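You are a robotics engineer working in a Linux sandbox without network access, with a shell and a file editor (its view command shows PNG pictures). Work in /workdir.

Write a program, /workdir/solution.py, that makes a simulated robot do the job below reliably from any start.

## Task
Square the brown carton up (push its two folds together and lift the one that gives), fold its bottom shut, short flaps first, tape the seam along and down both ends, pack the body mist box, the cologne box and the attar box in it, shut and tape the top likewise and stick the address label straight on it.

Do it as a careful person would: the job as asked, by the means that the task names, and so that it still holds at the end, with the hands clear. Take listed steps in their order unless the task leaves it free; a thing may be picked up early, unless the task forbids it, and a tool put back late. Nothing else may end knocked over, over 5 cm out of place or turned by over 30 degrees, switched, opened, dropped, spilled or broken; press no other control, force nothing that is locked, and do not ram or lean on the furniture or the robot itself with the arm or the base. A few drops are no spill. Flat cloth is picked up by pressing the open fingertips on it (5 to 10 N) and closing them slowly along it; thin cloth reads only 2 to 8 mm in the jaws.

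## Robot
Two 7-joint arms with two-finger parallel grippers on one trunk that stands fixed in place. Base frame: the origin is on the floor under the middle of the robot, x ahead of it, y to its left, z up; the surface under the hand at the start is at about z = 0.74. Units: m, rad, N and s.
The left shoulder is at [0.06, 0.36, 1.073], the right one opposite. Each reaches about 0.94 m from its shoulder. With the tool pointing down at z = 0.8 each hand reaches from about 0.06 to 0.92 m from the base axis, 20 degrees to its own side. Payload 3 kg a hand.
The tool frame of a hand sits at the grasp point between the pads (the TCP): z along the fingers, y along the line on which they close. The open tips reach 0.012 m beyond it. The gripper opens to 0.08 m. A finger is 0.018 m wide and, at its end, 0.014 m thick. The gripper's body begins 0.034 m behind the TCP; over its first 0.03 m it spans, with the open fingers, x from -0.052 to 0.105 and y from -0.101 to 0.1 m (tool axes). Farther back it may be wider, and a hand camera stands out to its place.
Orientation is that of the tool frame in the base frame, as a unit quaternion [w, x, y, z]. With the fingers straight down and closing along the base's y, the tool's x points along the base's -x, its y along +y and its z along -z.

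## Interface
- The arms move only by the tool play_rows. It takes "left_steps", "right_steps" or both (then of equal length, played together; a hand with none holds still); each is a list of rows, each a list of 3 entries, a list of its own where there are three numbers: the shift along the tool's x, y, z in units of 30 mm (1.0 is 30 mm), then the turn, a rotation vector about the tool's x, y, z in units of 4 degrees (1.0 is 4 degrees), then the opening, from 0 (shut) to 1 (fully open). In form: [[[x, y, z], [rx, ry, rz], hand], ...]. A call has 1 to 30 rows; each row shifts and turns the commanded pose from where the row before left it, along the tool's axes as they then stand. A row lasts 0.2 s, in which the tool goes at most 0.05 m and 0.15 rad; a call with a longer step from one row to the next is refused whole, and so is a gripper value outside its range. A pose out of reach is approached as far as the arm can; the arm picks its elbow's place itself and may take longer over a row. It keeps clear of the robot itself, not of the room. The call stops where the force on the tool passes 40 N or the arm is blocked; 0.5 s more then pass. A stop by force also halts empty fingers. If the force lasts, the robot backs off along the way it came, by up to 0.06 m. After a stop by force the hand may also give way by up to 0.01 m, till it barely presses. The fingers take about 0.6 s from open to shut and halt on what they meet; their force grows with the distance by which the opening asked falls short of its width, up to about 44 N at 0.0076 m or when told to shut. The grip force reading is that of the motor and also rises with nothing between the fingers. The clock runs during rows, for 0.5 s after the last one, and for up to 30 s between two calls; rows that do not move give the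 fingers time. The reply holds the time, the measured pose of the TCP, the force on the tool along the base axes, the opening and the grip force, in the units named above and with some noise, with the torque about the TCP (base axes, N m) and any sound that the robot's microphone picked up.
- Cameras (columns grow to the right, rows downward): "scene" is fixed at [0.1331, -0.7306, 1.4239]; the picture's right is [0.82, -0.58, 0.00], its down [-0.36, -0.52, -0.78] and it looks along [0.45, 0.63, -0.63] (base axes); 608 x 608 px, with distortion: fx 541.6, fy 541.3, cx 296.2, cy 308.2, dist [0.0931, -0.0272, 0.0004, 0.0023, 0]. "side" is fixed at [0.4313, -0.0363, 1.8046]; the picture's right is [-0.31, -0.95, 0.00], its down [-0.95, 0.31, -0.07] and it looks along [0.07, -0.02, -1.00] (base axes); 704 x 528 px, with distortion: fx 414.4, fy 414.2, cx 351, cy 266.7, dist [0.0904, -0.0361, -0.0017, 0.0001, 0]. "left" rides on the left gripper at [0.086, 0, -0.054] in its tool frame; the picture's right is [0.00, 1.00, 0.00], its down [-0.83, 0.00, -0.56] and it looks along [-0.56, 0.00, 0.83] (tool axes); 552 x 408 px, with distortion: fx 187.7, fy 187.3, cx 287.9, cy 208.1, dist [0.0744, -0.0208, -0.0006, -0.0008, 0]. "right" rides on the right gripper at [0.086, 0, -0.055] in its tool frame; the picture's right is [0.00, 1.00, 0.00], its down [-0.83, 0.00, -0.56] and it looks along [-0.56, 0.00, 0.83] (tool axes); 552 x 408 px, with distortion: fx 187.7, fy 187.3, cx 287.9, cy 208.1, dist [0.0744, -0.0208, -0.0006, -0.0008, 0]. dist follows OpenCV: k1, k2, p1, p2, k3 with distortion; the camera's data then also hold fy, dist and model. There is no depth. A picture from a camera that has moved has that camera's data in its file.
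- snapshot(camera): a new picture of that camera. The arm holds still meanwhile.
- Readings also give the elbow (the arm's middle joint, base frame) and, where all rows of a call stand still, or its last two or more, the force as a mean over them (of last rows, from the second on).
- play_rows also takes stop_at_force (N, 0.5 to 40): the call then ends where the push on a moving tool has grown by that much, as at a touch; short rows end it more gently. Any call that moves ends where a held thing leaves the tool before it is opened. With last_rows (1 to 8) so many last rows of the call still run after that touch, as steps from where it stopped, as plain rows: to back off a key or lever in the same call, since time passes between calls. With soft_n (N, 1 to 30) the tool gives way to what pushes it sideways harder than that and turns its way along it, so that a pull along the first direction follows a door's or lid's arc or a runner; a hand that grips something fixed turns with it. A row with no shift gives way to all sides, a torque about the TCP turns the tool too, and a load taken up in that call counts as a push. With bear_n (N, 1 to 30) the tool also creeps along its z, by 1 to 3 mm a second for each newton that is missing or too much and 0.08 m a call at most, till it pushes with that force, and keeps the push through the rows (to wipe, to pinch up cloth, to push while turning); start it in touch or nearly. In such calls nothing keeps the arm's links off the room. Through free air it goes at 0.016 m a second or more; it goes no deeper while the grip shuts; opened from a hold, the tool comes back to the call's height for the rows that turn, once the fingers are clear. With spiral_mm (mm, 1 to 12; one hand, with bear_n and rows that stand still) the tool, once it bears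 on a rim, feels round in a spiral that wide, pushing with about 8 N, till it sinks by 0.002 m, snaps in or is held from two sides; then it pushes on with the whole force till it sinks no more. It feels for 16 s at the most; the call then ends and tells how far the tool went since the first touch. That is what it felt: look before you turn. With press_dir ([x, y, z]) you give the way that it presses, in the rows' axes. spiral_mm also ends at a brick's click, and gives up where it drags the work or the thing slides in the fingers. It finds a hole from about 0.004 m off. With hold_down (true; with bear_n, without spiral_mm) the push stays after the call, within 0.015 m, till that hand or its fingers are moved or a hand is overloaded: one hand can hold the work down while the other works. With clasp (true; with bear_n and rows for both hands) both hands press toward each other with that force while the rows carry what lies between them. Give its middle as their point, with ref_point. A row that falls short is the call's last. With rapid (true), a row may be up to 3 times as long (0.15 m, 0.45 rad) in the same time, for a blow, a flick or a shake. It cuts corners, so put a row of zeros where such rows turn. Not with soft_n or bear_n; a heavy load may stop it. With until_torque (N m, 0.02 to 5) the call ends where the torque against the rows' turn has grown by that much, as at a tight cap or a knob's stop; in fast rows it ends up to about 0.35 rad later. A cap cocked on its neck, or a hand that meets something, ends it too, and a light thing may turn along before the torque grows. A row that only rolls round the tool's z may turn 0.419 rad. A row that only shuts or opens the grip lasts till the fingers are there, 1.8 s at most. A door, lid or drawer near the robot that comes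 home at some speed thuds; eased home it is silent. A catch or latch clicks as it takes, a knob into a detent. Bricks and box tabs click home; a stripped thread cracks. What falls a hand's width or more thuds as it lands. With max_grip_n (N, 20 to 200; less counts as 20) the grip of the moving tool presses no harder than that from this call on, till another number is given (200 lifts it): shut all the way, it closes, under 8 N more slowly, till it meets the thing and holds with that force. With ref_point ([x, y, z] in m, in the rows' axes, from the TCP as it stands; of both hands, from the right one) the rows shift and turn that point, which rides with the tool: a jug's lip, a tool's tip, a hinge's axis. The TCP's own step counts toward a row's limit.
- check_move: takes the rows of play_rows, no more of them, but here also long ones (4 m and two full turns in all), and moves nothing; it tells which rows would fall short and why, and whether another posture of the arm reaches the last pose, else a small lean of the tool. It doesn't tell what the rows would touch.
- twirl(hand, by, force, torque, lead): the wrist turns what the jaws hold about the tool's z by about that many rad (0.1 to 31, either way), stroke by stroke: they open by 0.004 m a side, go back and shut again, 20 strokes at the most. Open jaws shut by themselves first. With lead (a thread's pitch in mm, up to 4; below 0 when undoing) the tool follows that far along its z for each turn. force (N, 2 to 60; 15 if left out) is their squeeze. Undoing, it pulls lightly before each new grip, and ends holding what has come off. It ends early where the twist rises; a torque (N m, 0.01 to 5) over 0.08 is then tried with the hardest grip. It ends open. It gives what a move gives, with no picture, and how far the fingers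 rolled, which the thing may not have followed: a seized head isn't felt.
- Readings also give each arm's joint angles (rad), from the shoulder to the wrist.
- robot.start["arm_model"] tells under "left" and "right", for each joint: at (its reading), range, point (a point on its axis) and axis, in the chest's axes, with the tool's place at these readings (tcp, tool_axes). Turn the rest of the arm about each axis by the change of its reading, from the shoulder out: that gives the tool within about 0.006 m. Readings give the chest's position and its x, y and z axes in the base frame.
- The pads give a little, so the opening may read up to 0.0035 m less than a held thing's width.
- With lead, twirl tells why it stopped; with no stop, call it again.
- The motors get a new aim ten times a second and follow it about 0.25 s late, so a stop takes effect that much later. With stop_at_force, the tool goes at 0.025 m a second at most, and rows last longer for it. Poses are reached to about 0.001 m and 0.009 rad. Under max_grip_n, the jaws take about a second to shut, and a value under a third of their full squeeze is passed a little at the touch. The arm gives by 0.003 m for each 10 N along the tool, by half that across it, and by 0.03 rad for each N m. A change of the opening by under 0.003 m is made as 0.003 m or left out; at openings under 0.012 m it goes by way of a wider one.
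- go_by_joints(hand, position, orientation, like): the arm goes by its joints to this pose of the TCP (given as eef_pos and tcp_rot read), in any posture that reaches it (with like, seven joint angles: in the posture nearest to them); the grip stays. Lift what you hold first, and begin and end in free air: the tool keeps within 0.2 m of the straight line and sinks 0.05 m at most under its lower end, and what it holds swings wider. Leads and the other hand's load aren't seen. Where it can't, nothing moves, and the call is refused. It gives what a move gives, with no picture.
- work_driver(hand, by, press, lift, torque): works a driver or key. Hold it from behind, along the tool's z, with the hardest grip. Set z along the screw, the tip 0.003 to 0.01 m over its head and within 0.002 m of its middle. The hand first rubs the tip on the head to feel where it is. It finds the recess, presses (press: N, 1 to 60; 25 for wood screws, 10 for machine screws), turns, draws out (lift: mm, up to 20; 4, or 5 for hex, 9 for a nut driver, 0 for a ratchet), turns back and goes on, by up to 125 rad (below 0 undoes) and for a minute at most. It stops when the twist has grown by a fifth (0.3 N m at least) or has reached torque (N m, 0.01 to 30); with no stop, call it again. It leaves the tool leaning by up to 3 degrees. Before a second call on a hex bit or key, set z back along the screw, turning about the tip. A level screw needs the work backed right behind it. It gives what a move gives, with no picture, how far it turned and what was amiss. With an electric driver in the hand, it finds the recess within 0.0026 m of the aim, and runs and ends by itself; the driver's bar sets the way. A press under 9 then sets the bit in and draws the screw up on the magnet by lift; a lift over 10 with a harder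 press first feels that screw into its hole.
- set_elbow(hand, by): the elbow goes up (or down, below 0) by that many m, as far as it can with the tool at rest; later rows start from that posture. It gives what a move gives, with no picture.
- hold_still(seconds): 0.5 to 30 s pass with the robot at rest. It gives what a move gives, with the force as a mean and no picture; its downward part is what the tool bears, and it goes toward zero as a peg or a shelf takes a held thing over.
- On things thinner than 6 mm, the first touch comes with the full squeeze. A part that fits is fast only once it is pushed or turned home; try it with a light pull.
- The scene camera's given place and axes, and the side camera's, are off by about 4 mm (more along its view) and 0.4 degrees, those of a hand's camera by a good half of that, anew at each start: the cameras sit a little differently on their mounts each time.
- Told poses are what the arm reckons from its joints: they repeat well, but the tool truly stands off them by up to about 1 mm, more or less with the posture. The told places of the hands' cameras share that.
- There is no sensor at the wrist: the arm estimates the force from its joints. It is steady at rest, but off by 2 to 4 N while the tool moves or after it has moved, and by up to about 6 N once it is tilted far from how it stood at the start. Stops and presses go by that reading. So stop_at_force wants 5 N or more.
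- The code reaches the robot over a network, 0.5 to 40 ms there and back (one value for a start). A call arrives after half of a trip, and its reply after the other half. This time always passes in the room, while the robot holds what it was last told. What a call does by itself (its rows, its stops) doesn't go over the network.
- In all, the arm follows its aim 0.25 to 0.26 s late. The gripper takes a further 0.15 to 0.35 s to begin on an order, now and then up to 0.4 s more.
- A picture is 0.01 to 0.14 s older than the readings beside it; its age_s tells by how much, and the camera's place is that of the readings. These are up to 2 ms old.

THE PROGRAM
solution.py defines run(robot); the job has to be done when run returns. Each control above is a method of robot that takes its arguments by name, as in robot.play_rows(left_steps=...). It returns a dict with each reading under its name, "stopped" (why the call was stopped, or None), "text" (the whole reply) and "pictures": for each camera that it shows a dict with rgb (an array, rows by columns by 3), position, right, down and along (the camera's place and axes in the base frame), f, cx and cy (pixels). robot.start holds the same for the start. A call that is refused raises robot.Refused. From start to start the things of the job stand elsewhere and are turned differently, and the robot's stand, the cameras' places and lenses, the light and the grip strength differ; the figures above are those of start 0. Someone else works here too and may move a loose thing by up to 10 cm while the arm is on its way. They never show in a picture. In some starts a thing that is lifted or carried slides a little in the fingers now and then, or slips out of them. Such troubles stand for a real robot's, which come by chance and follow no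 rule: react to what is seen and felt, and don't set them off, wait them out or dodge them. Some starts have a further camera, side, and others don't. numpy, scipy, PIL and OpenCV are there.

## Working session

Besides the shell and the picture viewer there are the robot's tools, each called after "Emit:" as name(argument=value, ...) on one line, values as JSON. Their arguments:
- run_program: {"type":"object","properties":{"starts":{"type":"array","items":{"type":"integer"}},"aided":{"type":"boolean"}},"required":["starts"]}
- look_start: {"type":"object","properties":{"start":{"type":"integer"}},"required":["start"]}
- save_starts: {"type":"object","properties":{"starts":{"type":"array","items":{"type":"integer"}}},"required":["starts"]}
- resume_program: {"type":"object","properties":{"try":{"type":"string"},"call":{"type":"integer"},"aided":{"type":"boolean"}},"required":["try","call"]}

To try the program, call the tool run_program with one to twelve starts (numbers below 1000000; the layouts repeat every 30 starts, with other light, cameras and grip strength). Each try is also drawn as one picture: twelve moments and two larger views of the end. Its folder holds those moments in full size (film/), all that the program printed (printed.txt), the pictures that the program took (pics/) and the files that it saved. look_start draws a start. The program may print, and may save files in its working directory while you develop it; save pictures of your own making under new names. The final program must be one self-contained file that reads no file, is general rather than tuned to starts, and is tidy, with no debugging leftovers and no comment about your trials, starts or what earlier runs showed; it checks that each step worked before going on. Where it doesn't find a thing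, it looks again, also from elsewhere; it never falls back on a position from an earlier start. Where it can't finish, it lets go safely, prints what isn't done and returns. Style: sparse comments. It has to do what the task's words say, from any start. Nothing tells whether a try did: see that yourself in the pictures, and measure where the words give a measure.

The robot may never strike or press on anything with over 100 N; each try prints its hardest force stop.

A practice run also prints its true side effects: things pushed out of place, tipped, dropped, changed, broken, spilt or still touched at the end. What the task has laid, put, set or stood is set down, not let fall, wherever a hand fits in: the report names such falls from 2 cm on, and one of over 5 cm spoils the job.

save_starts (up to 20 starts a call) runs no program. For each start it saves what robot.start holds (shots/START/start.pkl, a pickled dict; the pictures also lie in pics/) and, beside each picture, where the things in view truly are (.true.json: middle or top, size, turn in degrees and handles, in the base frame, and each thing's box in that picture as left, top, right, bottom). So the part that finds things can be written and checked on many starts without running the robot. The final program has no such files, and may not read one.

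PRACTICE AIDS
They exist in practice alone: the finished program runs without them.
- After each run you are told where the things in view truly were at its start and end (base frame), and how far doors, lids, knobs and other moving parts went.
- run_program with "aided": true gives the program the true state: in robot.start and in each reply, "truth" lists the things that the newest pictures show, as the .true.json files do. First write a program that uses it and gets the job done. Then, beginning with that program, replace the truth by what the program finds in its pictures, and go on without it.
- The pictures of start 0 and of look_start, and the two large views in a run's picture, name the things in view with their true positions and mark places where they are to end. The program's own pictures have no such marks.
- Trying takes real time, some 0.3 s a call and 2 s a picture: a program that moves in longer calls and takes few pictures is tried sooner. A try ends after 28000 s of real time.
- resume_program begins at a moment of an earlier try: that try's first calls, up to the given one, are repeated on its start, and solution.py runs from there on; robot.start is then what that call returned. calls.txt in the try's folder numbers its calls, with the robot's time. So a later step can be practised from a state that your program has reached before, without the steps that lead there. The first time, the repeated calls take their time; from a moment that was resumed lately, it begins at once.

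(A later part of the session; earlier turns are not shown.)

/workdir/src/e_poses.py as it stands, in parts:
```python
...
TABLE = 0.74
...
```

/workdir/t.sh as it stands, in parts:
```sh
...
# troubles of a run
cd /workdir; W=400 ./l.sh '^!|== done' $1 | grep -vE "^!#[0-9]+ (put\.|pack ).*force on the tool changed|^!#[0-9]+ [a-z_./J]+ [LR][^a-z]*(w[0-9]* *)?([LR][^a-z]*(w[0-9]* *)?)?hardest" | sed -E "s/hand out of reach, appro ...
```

```bash
cd /workdir
awk '/^#710 /,/^#800 /' runs/077_start117/log.txt | grep -E 'fetch|@see tape|FAILED|gun=' | sed -E 's/; the commanded[^|]*//; s/\(the readings[^|]*//; s/stopped in //; s/L\[[^R]*R/R/; s/the force on the tool//; s/\(right hand\)://' | cut -c1-170 | head -24; echo; awk '/^#174 /,/^#196 /' runs/077_start117/log.txt | grep -E 'fetch|@see tape|FAILED' | sed -E 's/; the commanded[^|]*//; s/\(the readings[^|]*//; s/stopped in //; s/L\[[^R]*R/R/; s/the force on the tool//; s/\(right hand\)://' | cut -c1-170; grep -m2 -E '@see (leaflet|label)' runs/077_start117/log.txt
```

```text
#710 back_off.let_go t=1425.2 L[0.4811,0.3301,1.1089] F[-2,-2,0] w0.0448 | gun=[663,-303,769]y-80t0
@see tape gun s0.90 0.84 s0.76 0.84 s0.73 0.84 s0.38 0.84 s0.60 0.21 s0.33 0.17 (0.663,-0.304,-80) err 0,-1,0.3
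#727 fetch_gun.find_lost t=1459.3 R[0.6386,-0.2665,1.0496] F[0,0,2] w0.0798 
#728 fetch_gun.find_lost t=1461.8 R[0.6387,-0.2668,0.826] F[0,0,2] w0.0798 
#729 grasp.fetch_gun t=1462.9 R[0.6387,-0.2676,0.8107] F[0,-1,-1] w0.0697 
#730 grasp.fetch_gun t=1465.0 R[0.6388,-0.2678,0.7758] F[0,-1,2] w0.0697 
#731 grasp.fetch_gun t=1467.3 R[0.6386,-0.2679,0.7757] F[-1,-2,0] w0.0221 
!#732 fetch_gun.find_lost t=1470.4 R[0.639,-0.2672,0.9601] F[-1,-2,-2] w0.0 row 13  the held thing left the tool| eaflet=[940,-383,873]y-100t0 gun=[718,-171,769]y-25t178
#733 fetch_gun.find_lost t=1472.9 R[0.639,-0.2672,0.9603] F[-2,-2,-2] w0.0801 | gun=[717,-169,767]y-25t176
!FAILED row 13  the held thing left the tool; the comm park find_lost fetch_gun rise
@see tape gun s0.79 0.71 s0.43 0.71 s0.28 0.28 s0.28 0.28 s0.70 0.22 s0.32 0.16 (0.713,-0.169,-25) err -4,0,0.3
#753 fetch_gun.find_lost t=1512.9 R[0.6789,-0.1343,1.0499] F[0,-3,1] w0.0801 
#754 fetch_gun.find_lost t=1516.2 R[0.6791,-0.1333,0.8237] F[0,0,-1] w0.0801 
#755 grasp.fetch_gun t=1517.3 R[0.6791,-0.1335,0.8084] F[-2,-2,1] w0.07 
#756 grasp.fetch_gun t=1519.4 R[0.6788,-0.1332,0.7746] F[-2,2,4] w0.07 | gun=[719,-168,767]y-25t176
#757 grasp.fetch_gun t=1522.3 R[0.679,-0.1331,0.775] F[-3,-2,3] w0.0412 | gun=[720,-165,767]y-28t175
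#758 grasp.fetch_gun t=1524.9 R[0.6792,-0.1329,0.7752] F[1,-1,1] w0.0703 
#759 grasp.fetch_gun t=1526.4 R[0.6787,-0.1336,0.8235] F[-1,-1,-2] w0.0703 
@see tape gun s0.67 0.85 s0.59 0.84 s0.53 0.86 s0.36 0.55 s0.68 0.14 s0.52 0.32 (0.712,-0.169,-28) err -7,-3,-1.3
#769 fetch_gun.find_lost t=1554.5 R[0.6801,-0.1324,1.0514] F[-1,-2,1] w0.0801 
#770 fetch_gun.find_lost t=1557.8 R[0.6801,-0.1322,0.8248] F[-1,-2,0] w0.0801 
#771 grasp.fetch_gun t=1558.9 R[0.6798,-0.1316,0.8103] F[1,0,1] w0.07 
#772 grasp.fetch_gun t=1561.0 R[0.6803,-0.1318,0.7752] F[-1,-2,4] w0.07 
#773 grasp.fetch_gun t=1563.9 R[0.6796,-0.131,0.7757] F[0,0,2] w0.0398 | gun=[719,-163,768]y-28t176

@see tape gun s0.82 0.73 s0.73 0.74 s0.70 0.72 s0.51 0.72 s0.62 0.23 s0.33 0.17 (0.736,-0.352,-91) err -2,10,0.4
#193 fetch_gun.find_lost t=353.6 R[0.7554,-0.2312,1.0515] F[1,-1,1] w0.0801 
#194 fetch_gun.find_lost t=356.1 R[0.755,-0.2302,0.8115] F[1,-1,1] w0.0801 
!#195 grasp.fetch_gun t=357.2 R[0.7553,-0.2303,0.8021] F[-1,-2,1] w0.07 row 3   passed its limit at 40 N | eaflet=[898,-379,873]y-90t0
!FAILED row 3   passed its limit  park find_lost fetch_gun grasp
@see tape gun s0.82 0.71 s0.73 0.71 s0.70 0.71 s0.50 0.71 s0.67 0.21 s0.28 0.16 (0.735,-0.352,-91) err -3,10,-0.1
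#215 fetch_gun.find_lost t=401.7 R[0.7557,-0.2313,1.0511] F[0,-2,0] w0.0801 
#216 fetch_gun.find_lost t=405.0 R[0.7549,-0.2299,0.8101] F[1,-2,0] w0.0801 
#217 grasp.fetch_gun t=406.1 R[0.7543,-0.2299,0.7954] F[0,-2,1] w0.07 
!#218 grasp.fetch_gun t=407.1 R[0.7551,-0.2301,0.7941] F[0,-1,-2] w0.07 row 3   changed by as much as was asked| eaflet=[901,-379,873]y-90t0
#219 grasp.fetch_gun t=408.1 R[0.755,-0.2307,0.8101] F[1,0,-1] w0.07 
@see tape gun s0.75 0.82 s0.75 0.70 s0.60 0.79 s0.45 0.70 s0.64 0.10 s0.57 0.31 (0.732,-0.364,-92) err -6,-2,-0.7
#229 fetch_gun.find_lost t=438.1 R[0.7545,-0.2306,1.0488] F[-2,-2,0] w0.0801 
#230 fetch_gun.find_lost t=441.4 R[0.7535,-0.2336,0.8111] F[-1,-1,1] w0.0801 
#231 grasp.fetch_gun t=442.5 R[0.7535,-0.2332,0.7964] F[-2,0,0] w0.07 
!#232 grasp.fetch_gun t=444.1 R[0.7538,-0.2325,0.7812] F[0,-2,0] w0.07 row 6   changed by as much as was asked| eaflet=[904,-379,873]y-91t0
#233 grasp.fetch_gun t=445.5 R[0.7534,-0.2327,0.8116] F[-2,-1,-1] w0.07 
@see tape gun s0.76 0.77 s0.75 0.79 s0.59 0.78 s0.45 0.45 s0.62 0.25 s0.64 0.24 (0.733,-0.361,-92) err -5,1,-0.9
#243 fetch_gun.find_lost t=474.2 R[0.7555,-0.2332,1.0494] F[-1,0,-1] w0.0801 
#244 fetch_gun.find_lost t=477.5 R[0.7554,-0.2305,0.8049] F[0,-2,0] w0.0801 
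#245 grasp.fetch_gun t=478.6 R[0.7558,-0.2309,0.7903] F[0,0,1] w0.07 
!#246 grasp.fetch_gun t=479.9 R[0.7565,-0.2304,0.7831] F[-1,-1,0] w0.07 row 4   changed by as much as was asked
#247 grasp.fetch_gun t=481.0 R[0.7551,-0.2315,0.8045] F[0,-2,2] w0.07 
@see tape gun s0.73 0.76 s0.69 0.62 s0.54 0.74 s0.41 0.50 s0.67 0.06 s0.59 0.41 (0.740,-0.364,-89) err 2,-2,1.9
#257 fetch_gun.find_lost t=509.5 R[0.7571,-0.2295,1.0506] F[-2,-3,0] w0.0801 
#258 fetch_gun.find_lost/J t=511.4 R[0.7562,-0.2293,1.0504] F[1,-1,0] w0.0801 
#259 fetch_gun.find_lost t=513.9 R[0.756,-0.2291,0.8066] F[-1,-1,0] w0.0801 
#260 grasp.fetch_gun t=515.1 R[0.756,-0.229,0.791] F[-2,-2,0] w0.07 
!#261 grasp.fetch_gun t=516.5 R[0.7562,-0.229,0.7797] F[0,1,-1] w0.07 row 5   changed by as much as was asked| eaflet=[906,-380,873]y-91t0
#262 grasp.fetch_gun t=517.8 R[0.7551,-0.2288,0.8067] F[-1,0,1] w0.07 
@see tape gun s0.74 0.78 s0.71 0.76 s0.55 0.77 s0.42 0.44 s0.62 0.25 s0.64 0.42 (0.738,-0.362,-90) err -0,0,0.6
#272 fetch_gun.find_lost t=545.7 R[0.757,-0.2288,1.0496] F[-1,-3,0] w0.0801 
#273 fetch_gun.find_lost t=548.4 R[0.7567,-0.2297,0.8051] F[0,-1,-1] w0.0801 
#274 grasp.fetch_gun t=549.5 R[0.7565,-0.2296,0.7901] F[-1,-2,-1] w0.07 
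!#275 grasp.fetch_gun t=551.1 R[0.7571,-0.23,0.7753] F[0,-1,-1] w0.07 row 5   changed by as much as was asked| eaflet=[909,-380,873]y-92t0
#276 grasp.fetch_gun t=552.2 R[0.756,-0.2295,0.8039] F[0,-1,-1] w0.07 
@see tape gun s0.76 0.78 s0.74 0.77 s0.59 0.78 s0.44 0.46 s0.61 0.22 s0.64 0.41 (0.735,-0.363,-91) err -3,-1,-0.1
#286 fetch_gun.find_lost t=582.1 R[0.755,-0.2344,1.0501] F[0,-1,-1] w0.0801 
#287 fetch_gun.find_lost t=585.4 R[0.7555,-0.2319,0.8051] F[-1,-2,0] w0.0801 
#288 grasp.fetch_gun t=586.5 R[0.7558,-0.232,0.79] F[0,-1,1] w0.07 
!#289 grasp.fetch_gun t=588.4 R[0.7558,-0.2321,0.7678] F[0,-2,0] w0.07 row 7   changed by as much as was asked
#290 grasp.fetch_gun t=589.8 R[0.755,-0.2306,0.807] F[0,-1,-1] w0.07 
@see tape gun s0.76 0.75 s0.76 0.75 s0.60 0.75 s0.46 0.74 s0.62 0.32 s0.49 0.28 (0.734,-0.363,-91) err -4,-1,-0.2
!FAILED the fallen tape gun could not be brought back park find_lost fetch_gun
@see tape gun s0.84 0.73 s0.74 0.69 s0.71 0.73 s0.51 0.63 s0.62 0.24 s0.36 0.14 (0.736,-0.353,-90) err -2,9,0.6
#319 fetch_gun.find_lost t=656.0 R[0.7547,-0.2317,1.0498] F[1,0,0] w0.0801 
#320 fetch_gun.find_lost t=659.3 R[0.7545,-0.2312,0.8099] F[0,-2,0] w0.0801 
#321 grasp.fetch_gun t=660.4 R[0.7547,-0.2309,0.7952] F[0,-1,0] w0.07 
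!#322 grasp.fetch_gun t=662.8 R[0.7544,-0.2309,0.7632] F[1,0,0] w0.07 row 8   changed by as much as was asked| eaflet=[911,-380,873]y-92t0
#323 grasp.fetch_gun t=664.3 R[0.7553,-0.2311,0.8102] F[-1,-2,-2] w0.07 
@see tape gun s0.77 0.78 s0.75 0.82 s0.58 0.79 s0.44 0.79 s0.62 0.14 s0.56 0.41 (0.731,-0.361,-93) err -7,1,-1.9
#333 fetch_gun.find_lost t=692.5 R[0.7555,-0.232,1.0494] F[-1,-1,0] w0.0801 
#334 fetch_gun.find_lost t=695.0 R[0.7555,-0.2312,0.806] F[0,-2,0] w0.0801 
#335 grasp.fetch_gun t=696.1 R[0.756,-0.2312,0.791] F[-2,-1,0] w0.07 
!#336 grasp.fetch_gun t=698.5 R[0.7555,-0.2314,0.7608] F[0,0,-1] w0.07 row 8   changed by as much as was asked| eaflet=[913,-381,873]y-93t0
#337 grasp.fetch_gun t=700.0 R[0.7553,-0.2319,0.8076] F[0,0,2] w0.07 
@see tape gun s0.75 0.76 s0.72 0.70 s0.57 0.74 s0.43 0.51 s0.62 0.21 s0.67 0.41 (0.736,-0.363,-91) err -2,-1,0.5
#347 fetch_gun.find_lost t=728.7 R[0.7557,-0.2307,1.0492] F[-2,1,0] w0.0801 
#348 fetch_gun.find_lost/J t=730.7 R[0.7554,-0.2296,1.0496] F[0,0,-1] w0.0801 
#349 fetch_gun.find_lost t=733.2 R[0.7552,-0.2294,0.8084] F[0,0,0] w0.0801 
#350 grasp.fetch_gun t=734.3 R[0.7555,-0.2297,0.7937] F[0,1,1] w0.07 
#351 grasp.fetch_gun t=736.4 R[0.7552,-0.2289,0.7584] F[-2,-1,2] w0.07 
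#352 grasp.fetch_gun t=739.8 R[0.7553,-0.2288,0.7582] F[-3,-1,1] w0.0221 
#353 fetch_gun.find_lost t=745.1 R[0.7559,-0.2284,1.1251] F[0,-2,-5] w0.0221 | gun=[738,-261,988]y-91t104
#354 fetch_gun.find_lost t=751.7 R[0.7375,-0.6709,1.1254] F[-2,-1,-3] w0.0221 | perfum=[1020,-776,802]y-88t0 gun=[721,-639,988]y146t104
#355 fetch_gun.find_lost/J t=753.4 R[0.7375,-0.671,1.1245] F[1,-2,-4] w0.0221 
#356 fetch_gun.find_lost t=759.3 R[0.6079,-0.585,1.0002] F[1,-1,0] w0.0221 | gun=[686,-616,878]y-34t57
#357 fetch_gun.find_lost t=765.1 R[0.454,-0.4843,0.7916] F[0,0,-2] w0.0221 | gun=[588,-551,775]y-33t3
#358 fetch_gun.find_lost t=766.6 R[0.4536,-0.4845,0.7706] F[0,0,3] w0.0221 | gun=[589,-552,771]y-33t4
#359 fetch_gun.find_lost t=770.1 R[0.4535,-0.4841,0.7711] F[-1,2,-2] w0.0798 | gun=[588,-553,769]y-33t0
@see tape gun s0.90 0.94 s0.74 0.94 s0.70 0.94 s0.45 0.59 s0.60 0.15 s0.48 0.29 (0.586,-0.552,-34) err -2,1,-0.8
#370 fetch_gun.find_lost t=799.0 R[0.542,-0.5452,1.0501] F[-1,-2,-1] w0.0798 
#371 fetch_gun.find_lost t=801.5 R[0.5427,-0.5447,0.8199] F[-2,0,0] w0.0798 
#372 grasp.fetch_gun t=802.6 R[0.5416,-0.5444,0.8054] F[1,0,1] w0.0697 
#373 grasp.fetch_gun t=804.7 R[0.5422,-0.5452,0.7699] F[-2,-2,1] w0.0697 
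#374 grasp.fetch_gun t=807.0 R[0.5423,-0.5449,0.7698] F[-1,0,0] w0.0221 | gun=[587,-555,769]y-34t0
#375 fetch_gun.find_lost t=810.8 R[0.5418,-0.5451,1.0098] F[1,0,-5] w0.0221 | gun=[587,-555,1009]y-34t0
#376 fetch_gun.find_lost t=812.1 R[0.53,-0.555,1.0102] F[-1,0,-4] w0.0221 | gun=[574,-540,1010]y-3t0
#377 fetch_gun.find_lost t=816.6 R[0.5303,-0.5555,0.7897] F[1,-1,-4] w0.0221 | gun=[574,-540,789]y-3t0
#378 fetch_gun.find_lost t=818.1 R[0.5301,-0.5552,0.7697] F[-1,1,-3] w0.0221 | gun=[574,-540,769]y-3t0
#379 fetch_gun.find_lost t=820.7 R[0.5298,-0.5551,0.7699] F[-1,0,-1] w0.0801 
@see tape gun s0.88 0.91 s0.72 0.91 s0.68 0.91 s0.44 0.53 s0.68 0.23 s0.52 0.34 (0.571,-0.540,-3) err -3,1,0.2
@see tape gun s0.88 0.91 (0.574,-0.540,-3) err -0,1,0.2
@see tape gun s0.89 0.93 (0.578,-0.540,-3) err -0,1,-0.2
!FAILED the body mist box lies where it cannot be taken for packing pack take_box take hover <lambda> choose_grip
@see tape gun s0.89 0.90 (0.578,-0.540,-3) err -0,1,-0.0
!FAILED row 6  the held thing left the tool; the comma shut tape reach travel
@see tape gun s0.90 0.84 s0.76 0.84 s0.73 0.84 s0.38 0.84 s0.60 0.21 s0.33 0.17 (0.663,-0.304,-80) err 0,-1,0.3
#727 fetch_gun.find_lost t=1459.3 R[0.6386,-0.2665,1.0496] F[0,0,2] w0.0798 
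#728 fetch_gun.find_lost t=1461.8 R[0.6387,-0.2668,0.826] F[0,0,2] w0.0798 
#729 grasp.fetch_gun t=1462.9 R[0.6387,-0.2676,0.8107] F[0,-1,-1] w0.0697 
#730 grasp.fetch_gun t=1465.0 R[0.6388,-0.2678,0.7758] F[0,-1,2] w0.0697 
#731 grasp.fetch_gun t=1467.3 R[0.6386,-0.2679,0.7757] F[-1,-2,0] w0.0221 
!#732 fetch_gun.find_lost t=1470.4 R[0.639,-0.2672,0.9601] F[-1,-2,-2] w0.0 row 13  the held thing left the tool| eaflet=[940,-383,873]y-100t0 gun=[718,-171,769]y-25t178
#733 fetch_gun.find_lost t=1472.9 R[0.639,-0.2672,0.9603] F[-2,-2,-2] w0.0801 | gun=[717,-169,767]y-25t176
!FAILED row 13  the held thing left the tool; the comm park find_lost fetch_gun rise
@see tape gun s0.79 0.71 s0.43 0.71 s0.28 0.28 s0.28 0.28 s0.70 0.22 s0.32 0.16 (0.713,-0.169,-25) err -4,0,0.3
#753 fetch_gun.find_lost t=1512.9 R[0.6789,-0.1343,1.0499] F[0,-3,1] w0.0801 
#754 fetch_gun.find_lost t=1516.2 R[0.6791,-0.1333,0.8237] F[0,0,-1] w0.0801 
#755 grasp.fetch_gun t=1517.3 R[0.6791,-0.1335,0.8084] F[-2,-2,1] w0.07 
#756 grasp.fetch_gun t=1519.4 R[0.6788,-0.1332,0.7746] F[-2,2,4] w0.07 | gun=[719,-168,767]y-25t176
#757 grasp.fetch_gun t=1522.3 R[0.679,-0.1331,0.775] F[-3,-2,3] w0.0412 | gun=[720,-165,767]y-28t175
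#758 grasp.fetch_gun t=1524.9 R[0.6792,-0.1329,0.7752] F[1,-1,1] w0.0703 
#759 grasp.fetch_gun t=1526.4 R[0.6787,-0.1336,0.8235] F[-1,-1,-2] w0.0703 
@see tape gun s0.67 0.85 s0.59 0.84 s0.53 0.86 s0.36 0.55 s0.68 0.14 s0.52 0.32 (0.712,-0.169,-28) err -7,-3,-1.3
#769 fetch_gun.find_lost t=1554.5 R[0.6801,-0.1324,1.0514] F[-1,-2,1] w0.0801 
#770 fetch_gun.find_lost t=1557.8 R[0.6801,-0.1322,0.8248] F[-1,-2,0] w0.0801 
#771 grasp.fetch_gun t=1558.9 R[0.6798,-0.1316,0.8103] F[1,0,1] w0.07 
#772 grasp.fetch_gun t=1561.0 R[0.6803,-0.1318,0.7752] F[-1,-2,4] w0.07 
#773 grasp.fetch_gun t=1563.9 R[0.6796,-0.131,0.7757] F[0,0,2] w0.0398 | gun=[719,-163,768]y-28t176
#774 grasp.fetch_gun t=1566.0 R[0.6796,-0.131,0.7753] F[0,-1,2] w0.0697 
#775 grasp.fetch_gun t=1567.6 R[0.6797,-0.132,0.8244] F[0,-1,-1] w0.0697 
@see tape gun s0.67 0.84 s0.57 0.81 s0.50 0.86 s0.37 0.42 s0.59 0.26 s0.58 0.32 (0.712,-0.166,-29) err -6,-2,-1.5
#785 fetch_gun.find_lost t=1596.4 R[0.6816,-0.1291,1.0495] F[0,-2,0] w0.0798 
#786 fetch_gun.find_lost t=1599.7 R[0.6817,-0.1288,0.8232] F[-1,0,1] w0.0798 
#787 grasp.fetch_gun t=1600.8 R[0.6817,-0.1283,0.8077] F[-1,-2,1] w0.0697 
#788 grasp.fetch_gun t=1602.9 R[0.6812,-0.128,0.7749] F[-1,-2,4] w0.0697 
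#789 grasp.fetch_gun t=1605.9 R[0.6816,-0.128,0.7745] F[-3,-1,4] w0.0409 | gun=[720,-162,767]y-32t176
#790 grasp.fetch_gun t=1608.2 R[0.6816,-0.128,0.7745] F[-1,-2,0] w0.0697 
#791 grasp.fetch_gun t=1609.7 R[0.6805,-0.1287,0.8229] F[0,-2,-1] w0.0697 
@see tape gun s0.64 0.78 s0.55 0.76 s0.47 0.79 s0.34 0.22 s0.62 0.25 s0.65 0.47 (0.717,-0.163,-31) err -2,-1,0.3
#801 fetch_gun.find_lost t=1635.6 R[0.6862,-0.1227,1.0487] F[0,-1,-2] w0.0798 
#802 fetch_gun.find_lost t=1638.2 R[0.6859,-0.1235,0.8175] F[0,-1,1] w0.0798 
#803 grasp.fetch_gun t=1639.3 R[0.6861,-0.1237,0.8032] F[0,-2,1] w0.0697 
!#804 grasp.fetch_gun t=1640.5 R[0.6859,-0.1237,0.7956] F[-1,-1,1] w0.0697 row 4   changed by as much as was asked| gun=[722,-162,767]y-31t176
#805 grasp.fetch_gun t=1641.6 R[0.6855,-0.1232,0.8184] F[0,-2,-1] w0.0697 
@see tape gun s0.64 0.82 s0.58 0.79 s0.52 0.82 s0.36 0.53 s0.60 0.21 s0.50 0.21 (0.718,-0.163,-32) err -4,-1,-1.0
#815 fetch_gun.find_lost t=1671.4 R[0.6882,-0.1254,1.0503] F[-2,-1,-1] w0.0798 
#816 fetch_gun.find_lost/J t=1673.4 R[0.6881,-0.1239,1.0504] F[-1,-3,0] w0.0798 
#817 fetch_gun.find_lost t=1675.9 R[0.6879,-0.124,0.8224] F[-1,-1,-1] w0.0798 
#818 grasp.fetch_gun t=1677.0 R[0.6882,-0.1239,0.8074] F[0,0,-1] w0.0697 
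#819 grasp.fetch_gun t=1679.2 R[0.688,-0.1238,0.7747] F[-4,-2,4] w0.0697 
#820 grasp.fetch_gun t=1681.9 R[0.6881,-0.1228,0.7745] F[-3,-2,4] w0.0414 | gun=[724,-159,767]y-35t176
#821 grasp.fetch_gun t=1684.8 R[0.6878,-0.1228,0.7747] F[0,-1,0] w0.07 
#822 grasp.fetch_gun t=1686.3 R[0.6876,-0.1238,0.8226] F[-2,-2,-1] w0.07 
@see tape gun s0.62 0.84 s0.58 0.79 s0.51 0.83 s0.36 0.27 s0.58 0.27 s0.59 0.38 (0.720,-0.161,-35) err -4,-2,0.2
#832 fetch_gun.find_lost t=1712.9 R[0.6926,-0.1207,1.0509] F[-2,0,1] w0.0798 
#833 fetch_gun.find_lost t=1715.4 R[0.6923,-0.1203,0.8236] F[-3,-1,1] w0.0798 
#834 grasp.fetch_gun t=1716.5 R[0.6925,-0.12,0.809] F[0,-2,0] w0.07 
#835 grasp.fetch_gun t=1718.6 R[0.6922,-0.1197,0.7746] F[-2,-1,3] w0.07 
#836 grasp.fetch_gun t=1721.4 R[0.6913,-0.119,0.7748] F[-5,0,3] w0.0412 | gun=[726,-156,767]y-38t176
#837 grasp.fetch_gun t=1724.7 R[0.6909,-0.1191,0.7749] F[-1,-2,-1] w0.0697 
#838 grasp.fetch_gun t=1726.2 R[0.6924,-0.1204,0.8243] F[-1,-2,-1] w0.0697 
@see tape gun s0.63 0.80 s0.57 0.78 s0.50 0.78 s0.36 0.29 s0.59 0.23 s0.64 0.49 (0.708,-0.177,-42) err -17,-21,-5.3
!FAILED the fallen tape gun could not be brought back park find_lost fetch_gun
@see tape gun s0.64 0.64 s0.49 0.64 s0.37 0.63 s0.29 0.20 s0.65 0.20 s0.32 0.17 (0.722,-0.156,-37) err -3,0,0.4
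#867 fetch_gun.find_lost t=1787.6 R[0.6958,-0.114,1.0491] F[-1,-1,-1] w0.0798 
#868 fetch_gun.find_lost t=1790.1 R[0.6957,-0.114,0.8227] F[-1,0,0] w0.0798 
#869 grasp.fetch_gun t=1791.2 R[0.6955,-0.1141,0.8079] F[-1,-3,0] w0.0697 
!#870 grasp.fetch_gun t=1792.9 R[0.6955,-0.1135,0.7928] F[1,0,0] w0.0697 row 6   changed by as much as was asked
#871 grasp.fetch_gun t=1794.2 R[0.6966,-0.1147,0.8226] F[-1,-3,1] w0.0697 
@see tape gun s0.64 0.77 s0.55 0.73 s0.47 0.77 s0.33 0.54 s0.62 0.25 s0.59 0.44 (0.725,-0.155,-36) err -2,1,0.8
#881 fetch_gun.find_lost t=1822.7 R[0.6981,-0.1134,1.0491] F[-2,-1,0] w0.0798 
#882 fetch_gun.find_lost t=1825.2 R[0.6981,-0.1135,0.8171] F[0,-1,0] w0.0798 
#883 grasp.fetch_gun t=1826.3 R[0.6977,-0.1136,0.802] F[-1,-2,-1] w0.0697 
!#884 grasp.fetch_gun t=1828.5 R[0.6984,-0.1131,0.7753] F[-2,-1,0] w0.0697 row 8   changed by as much as was asked
#885 grasp.fetch_gun t=1830.0 R[0.6966,-0.1133,0.8169] F[-2,-2,-4] w0.0697 | gun=[722,-155,789]y-41t170
@see tape gun s0.56 0.81 s0.56 0.80 s0.49 0.81 s0.36 0.22 s0.61 0.03 s0.64 0.33 (0.692,-0.113,-30) err -6,-3,-2.8
#895 fetch_gun.find_lost t=1859.6 R[0.5876,-0.0338,1.0499] F[1,0,-1] w0.0798 
#896 fetch_gun.find_lost t=1862.2 R[0.5879,-0.0339,0.8264] F[-12,-10,30] w0.0776 
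!#897 grasp.fetch_gun t=1863.0 R[0.5887,-0.0315,0.8263] F[-1,0,4] w0.0767 row 2   passed its limit at 47 N 
!FAILED row 2   passed its limit  park find_lost fetch_gun grasp
@see tape gun s0.58 0.66 s0.49 0.68 s0.37 0.65 s0.27 0.21 s0.67 0.20 s0.32 0.12 (0.695,-0.112,-28) err -3,-2,-1.2
#917 fetch_gun.find_lost t=1901.4 R[0.5881,-0.0352,1.0506] F[0,0,0] w0.0801 
#918 fetch_gun.find_lost t=1904.0 R[0.5871,-0.035,0.8266] F[-7,-9,28] w0.0781 
!#919 grasp.fetch_gun t=1904.9 R[0.5893,-0.0311,0.826] F[2,-3,1] w0.0773 row 2   passed its limit at 47 N 
!FAILED row 2   passed its limit  park find_lost fetch_gun grasp
@see tape gun s0.58 0.64 s0.49 0.64 s0.37 0.63 s0.27 0.21 s0.74 0.22 s0.31 0.18 (0.695,-0.112,-28) err -3,-2,-1.3
#939 fetch_gun.find_lost t=1942.0 R[0.5871,-0.0345,1.0495] F[-1,-2,1] w0.0801 
#940 fetch_gun.find_lost t=1944.5 R[0.5881,-0.0346,0.8262] F[-11,-10,29] w0.0781 
!#941 grasp.fetch_gun t=1945.4 R[0.5907,-0.0312,0.8256] F[0,-2,3] w0.0697 row 2   passed its limit at 51 N 
!FAILED row 2   passed its limit  park find_lost fetch_gun grasp
@see tape gun s0.59 0.67 s0.50 0.67 s0.39 0.67 s0.29 0.23 s0.68 0.20 s0.32 0.16 (0.694,-0.112,-28) err -4,-2,-1.3
#962 fetch_gun.find_lost t=1985.5 R[0.5878,-0.0352,1.0509] F[0,-2,0] w0.0801 
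#963 fetch_gun.find_lost/J t=1987.5 R[0.587,-0.0345,1.0496] F[0,0,-1] w0.0801 
#964 fetch_gun.find_lost t=1990.0 R[0.5881,-0.0344,0.8267] F[-9,-9,26] w0.0781 
!#965 grasp.fetch_gun t=1990.9 R[0.5889,-0.0351,0.8261] F[-1,-2,1] w0.0764 row 2   passed its limit at 48 N 
!FAILED row 2   passed its limit  park find_lost fetch_gun grasp
@see label s0.93 0.95 (0.633,0.031,-118) err -1,-1,-0.1
@see leaflet s0.86 0.72 (0.872,-0.386,-85) err 3,-2,0.9
```

```bash
cd /workdir; grep -h 'erect t=.*rw=13[0-9]' runs/07[237]*/log.txt | sed -E 's/.*L\[[-0-9.]+,([-0-9.]+),[^F]*F\[[-0-9]+,([-0-9]+).*R\[[-0-9.]+,([-0-9.]+),[^F]*F\[[-0-9]+,([-0-9]+).*rw=([0-9]+).*/\1 \3 F\2,\4 \5;/' | head -24 | paste -sd' '; grep -n "def shows" -A14 src/f_cam.py; grep -n "^def share" -A6 src/f_cam.py; grep -n "class Picture" -A32 src/f_cam.py
```

```text
0.0856 -0.0855 F3,-7 135; 0.0865 -0.0853 F6,-8 135; 0.0857 -0.0858 F10,-4 135; 0.0853 -0.0861 F4,-3 135; 0.0859 -0.0857 F4,-2 135; 0.0863 -0.0861 F4,-9 135; 0.086 -0.0854 F4,-5 135; 0.086 -0.0859 F2,-8 135; 0.0854 -0.0867 F6,-6 135; 0.0859 -0.086 F4,-4 135; 0.0864 -0.086 F5,-10 135; 0.086 -0.0854 F5,-7 135; 0.0859 -0.0863 F3,-4 135; 0.0865 -0.085 F5,-2 135; 0.0858 -0.0858 F8,0 135; 0.0855 -0.086 F9,-4 135; 0.086 -0.0851 F7,-4 135; 0.0858 -0.0862 F5,-4 135; 0.0858 -0.0857 F-2,-6 135; 0.0855 -0.0855 F4,0 135; 0.0859 -0.0857 F9,-8 135; 0.0858 -0.0858 F11,-5 135; 0.086 -0.0866 F4,-4 135; 0.0863 -0.0854 F5,-4 135;
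48:    def shows(self, colour, points):
49-        """For each point, how much it has the colour and whether it is in view."""
50-        pixels = self.project(points)
51-        clear = pick(self.clear, pixels)
52-        return pick(self.masks[colour], pixels) * clear, clear
53-
54-    def warmth(self, points):
55-        red, _, blue = (pick(cv2.GaussianBlur(plane, (0, 0), 1.5), self.project(points)) for plane in self.planes)
56-        return np.log((red + 2) / (blue + 2))
57-
58-
59-def pick(image, pixels):
60-    return ndimage.map_coordinates(image, [pixels[..., 1], pixels[..., 0]], order=1)
61-
62-
103:def share(pictures, colour, points):
104-    """For each point, the share of the pictures that show the colour there."""
105-    has, clear = np.sum([p.shows(colour, points) for p in pictures], 0)
106-    return has / np.maximum(clear, 1)
107-
108-
109-def plan_view(pictures, colour, height, xs=XS, ys=YS):
11:class Picture:
12-    """A hand camera's picture, sorted into the colours of the things."""
13-
14-    def __init__(self, data, tool, opening):
15-        self.tool, self.opening = tool, opening
16-        self.at = np.array(data["position"], float)
17-        self.axes = np.column_stack([data["right"], data["down"], data["along"]]).astype(float)
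18-        self.focal, self.centre = vec(data["f"], data.get("fy", data["f"])), vec(data["cx"], data["cy"])
19-        self.dist = np.asarray(data.get("dist", np.zeros(5)), float)
20-        fingers = grid([0.008], np.outer((-1, 1), opening / 2 + vec(0.005, 0.008)).flat, np.linspace(-0.02, 0.006, 9))
21-        masks = colours(data["rgb"], self.project(apply(tool, fingers)))
22-        self.masks = {name: cv2.GaussianBlur(np.float32(mask), (0, 0), 0.8) for name, mask in masks.items()}
23-        self.planes = np.moveaxis(np.float32(data["rgb"]), 2, 0)
24-        self.clear = np.ones(data["rgb"].shape[:2], np.float32)
25-
26-    def correct(self, mount_error):
27-        """Puts the camera where it truly is and blanks out the gripper."""
28-        self.at += self.tool[:3, :3] @ mount_error
29-        finger = np.vstack([grid([-0.011, 0.011], [-0.002, 0.018], [0.014]),
30-                            grid([-0.016, 0.016], [0, 0.035], [-0.036])])
31-        body = grid([-0.02, 0.02], np.linspace(-0.1, 0.1, 9), [-0.031, -0.06])
32-        finger += Y * self.opening / 2
33-        return self.blank(apply(self.tool, part) for part in (finger, finger * (1, -1, 1), body))
34-
35-    def blank(self, parts):
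36-        for points in parts:
37-            cv2.fillConvexPoly(self.clear, cv2.convexHull(np.int32(self.project(points)).reshape(-1, 2)), 0)
38-        return self
39-
40-    def project(self, points):
41-        q = (np.asarray(points, float) - self.at) @ self.axes
42-        x, y = np.moveaxis(q[..., :2] / np.maximum(q[..., 2:], 0.01), -1, 0)
43-        r2 = np.minimum(x * x + y * y, ((self.centre / self.focal) ** 2).sum())
```

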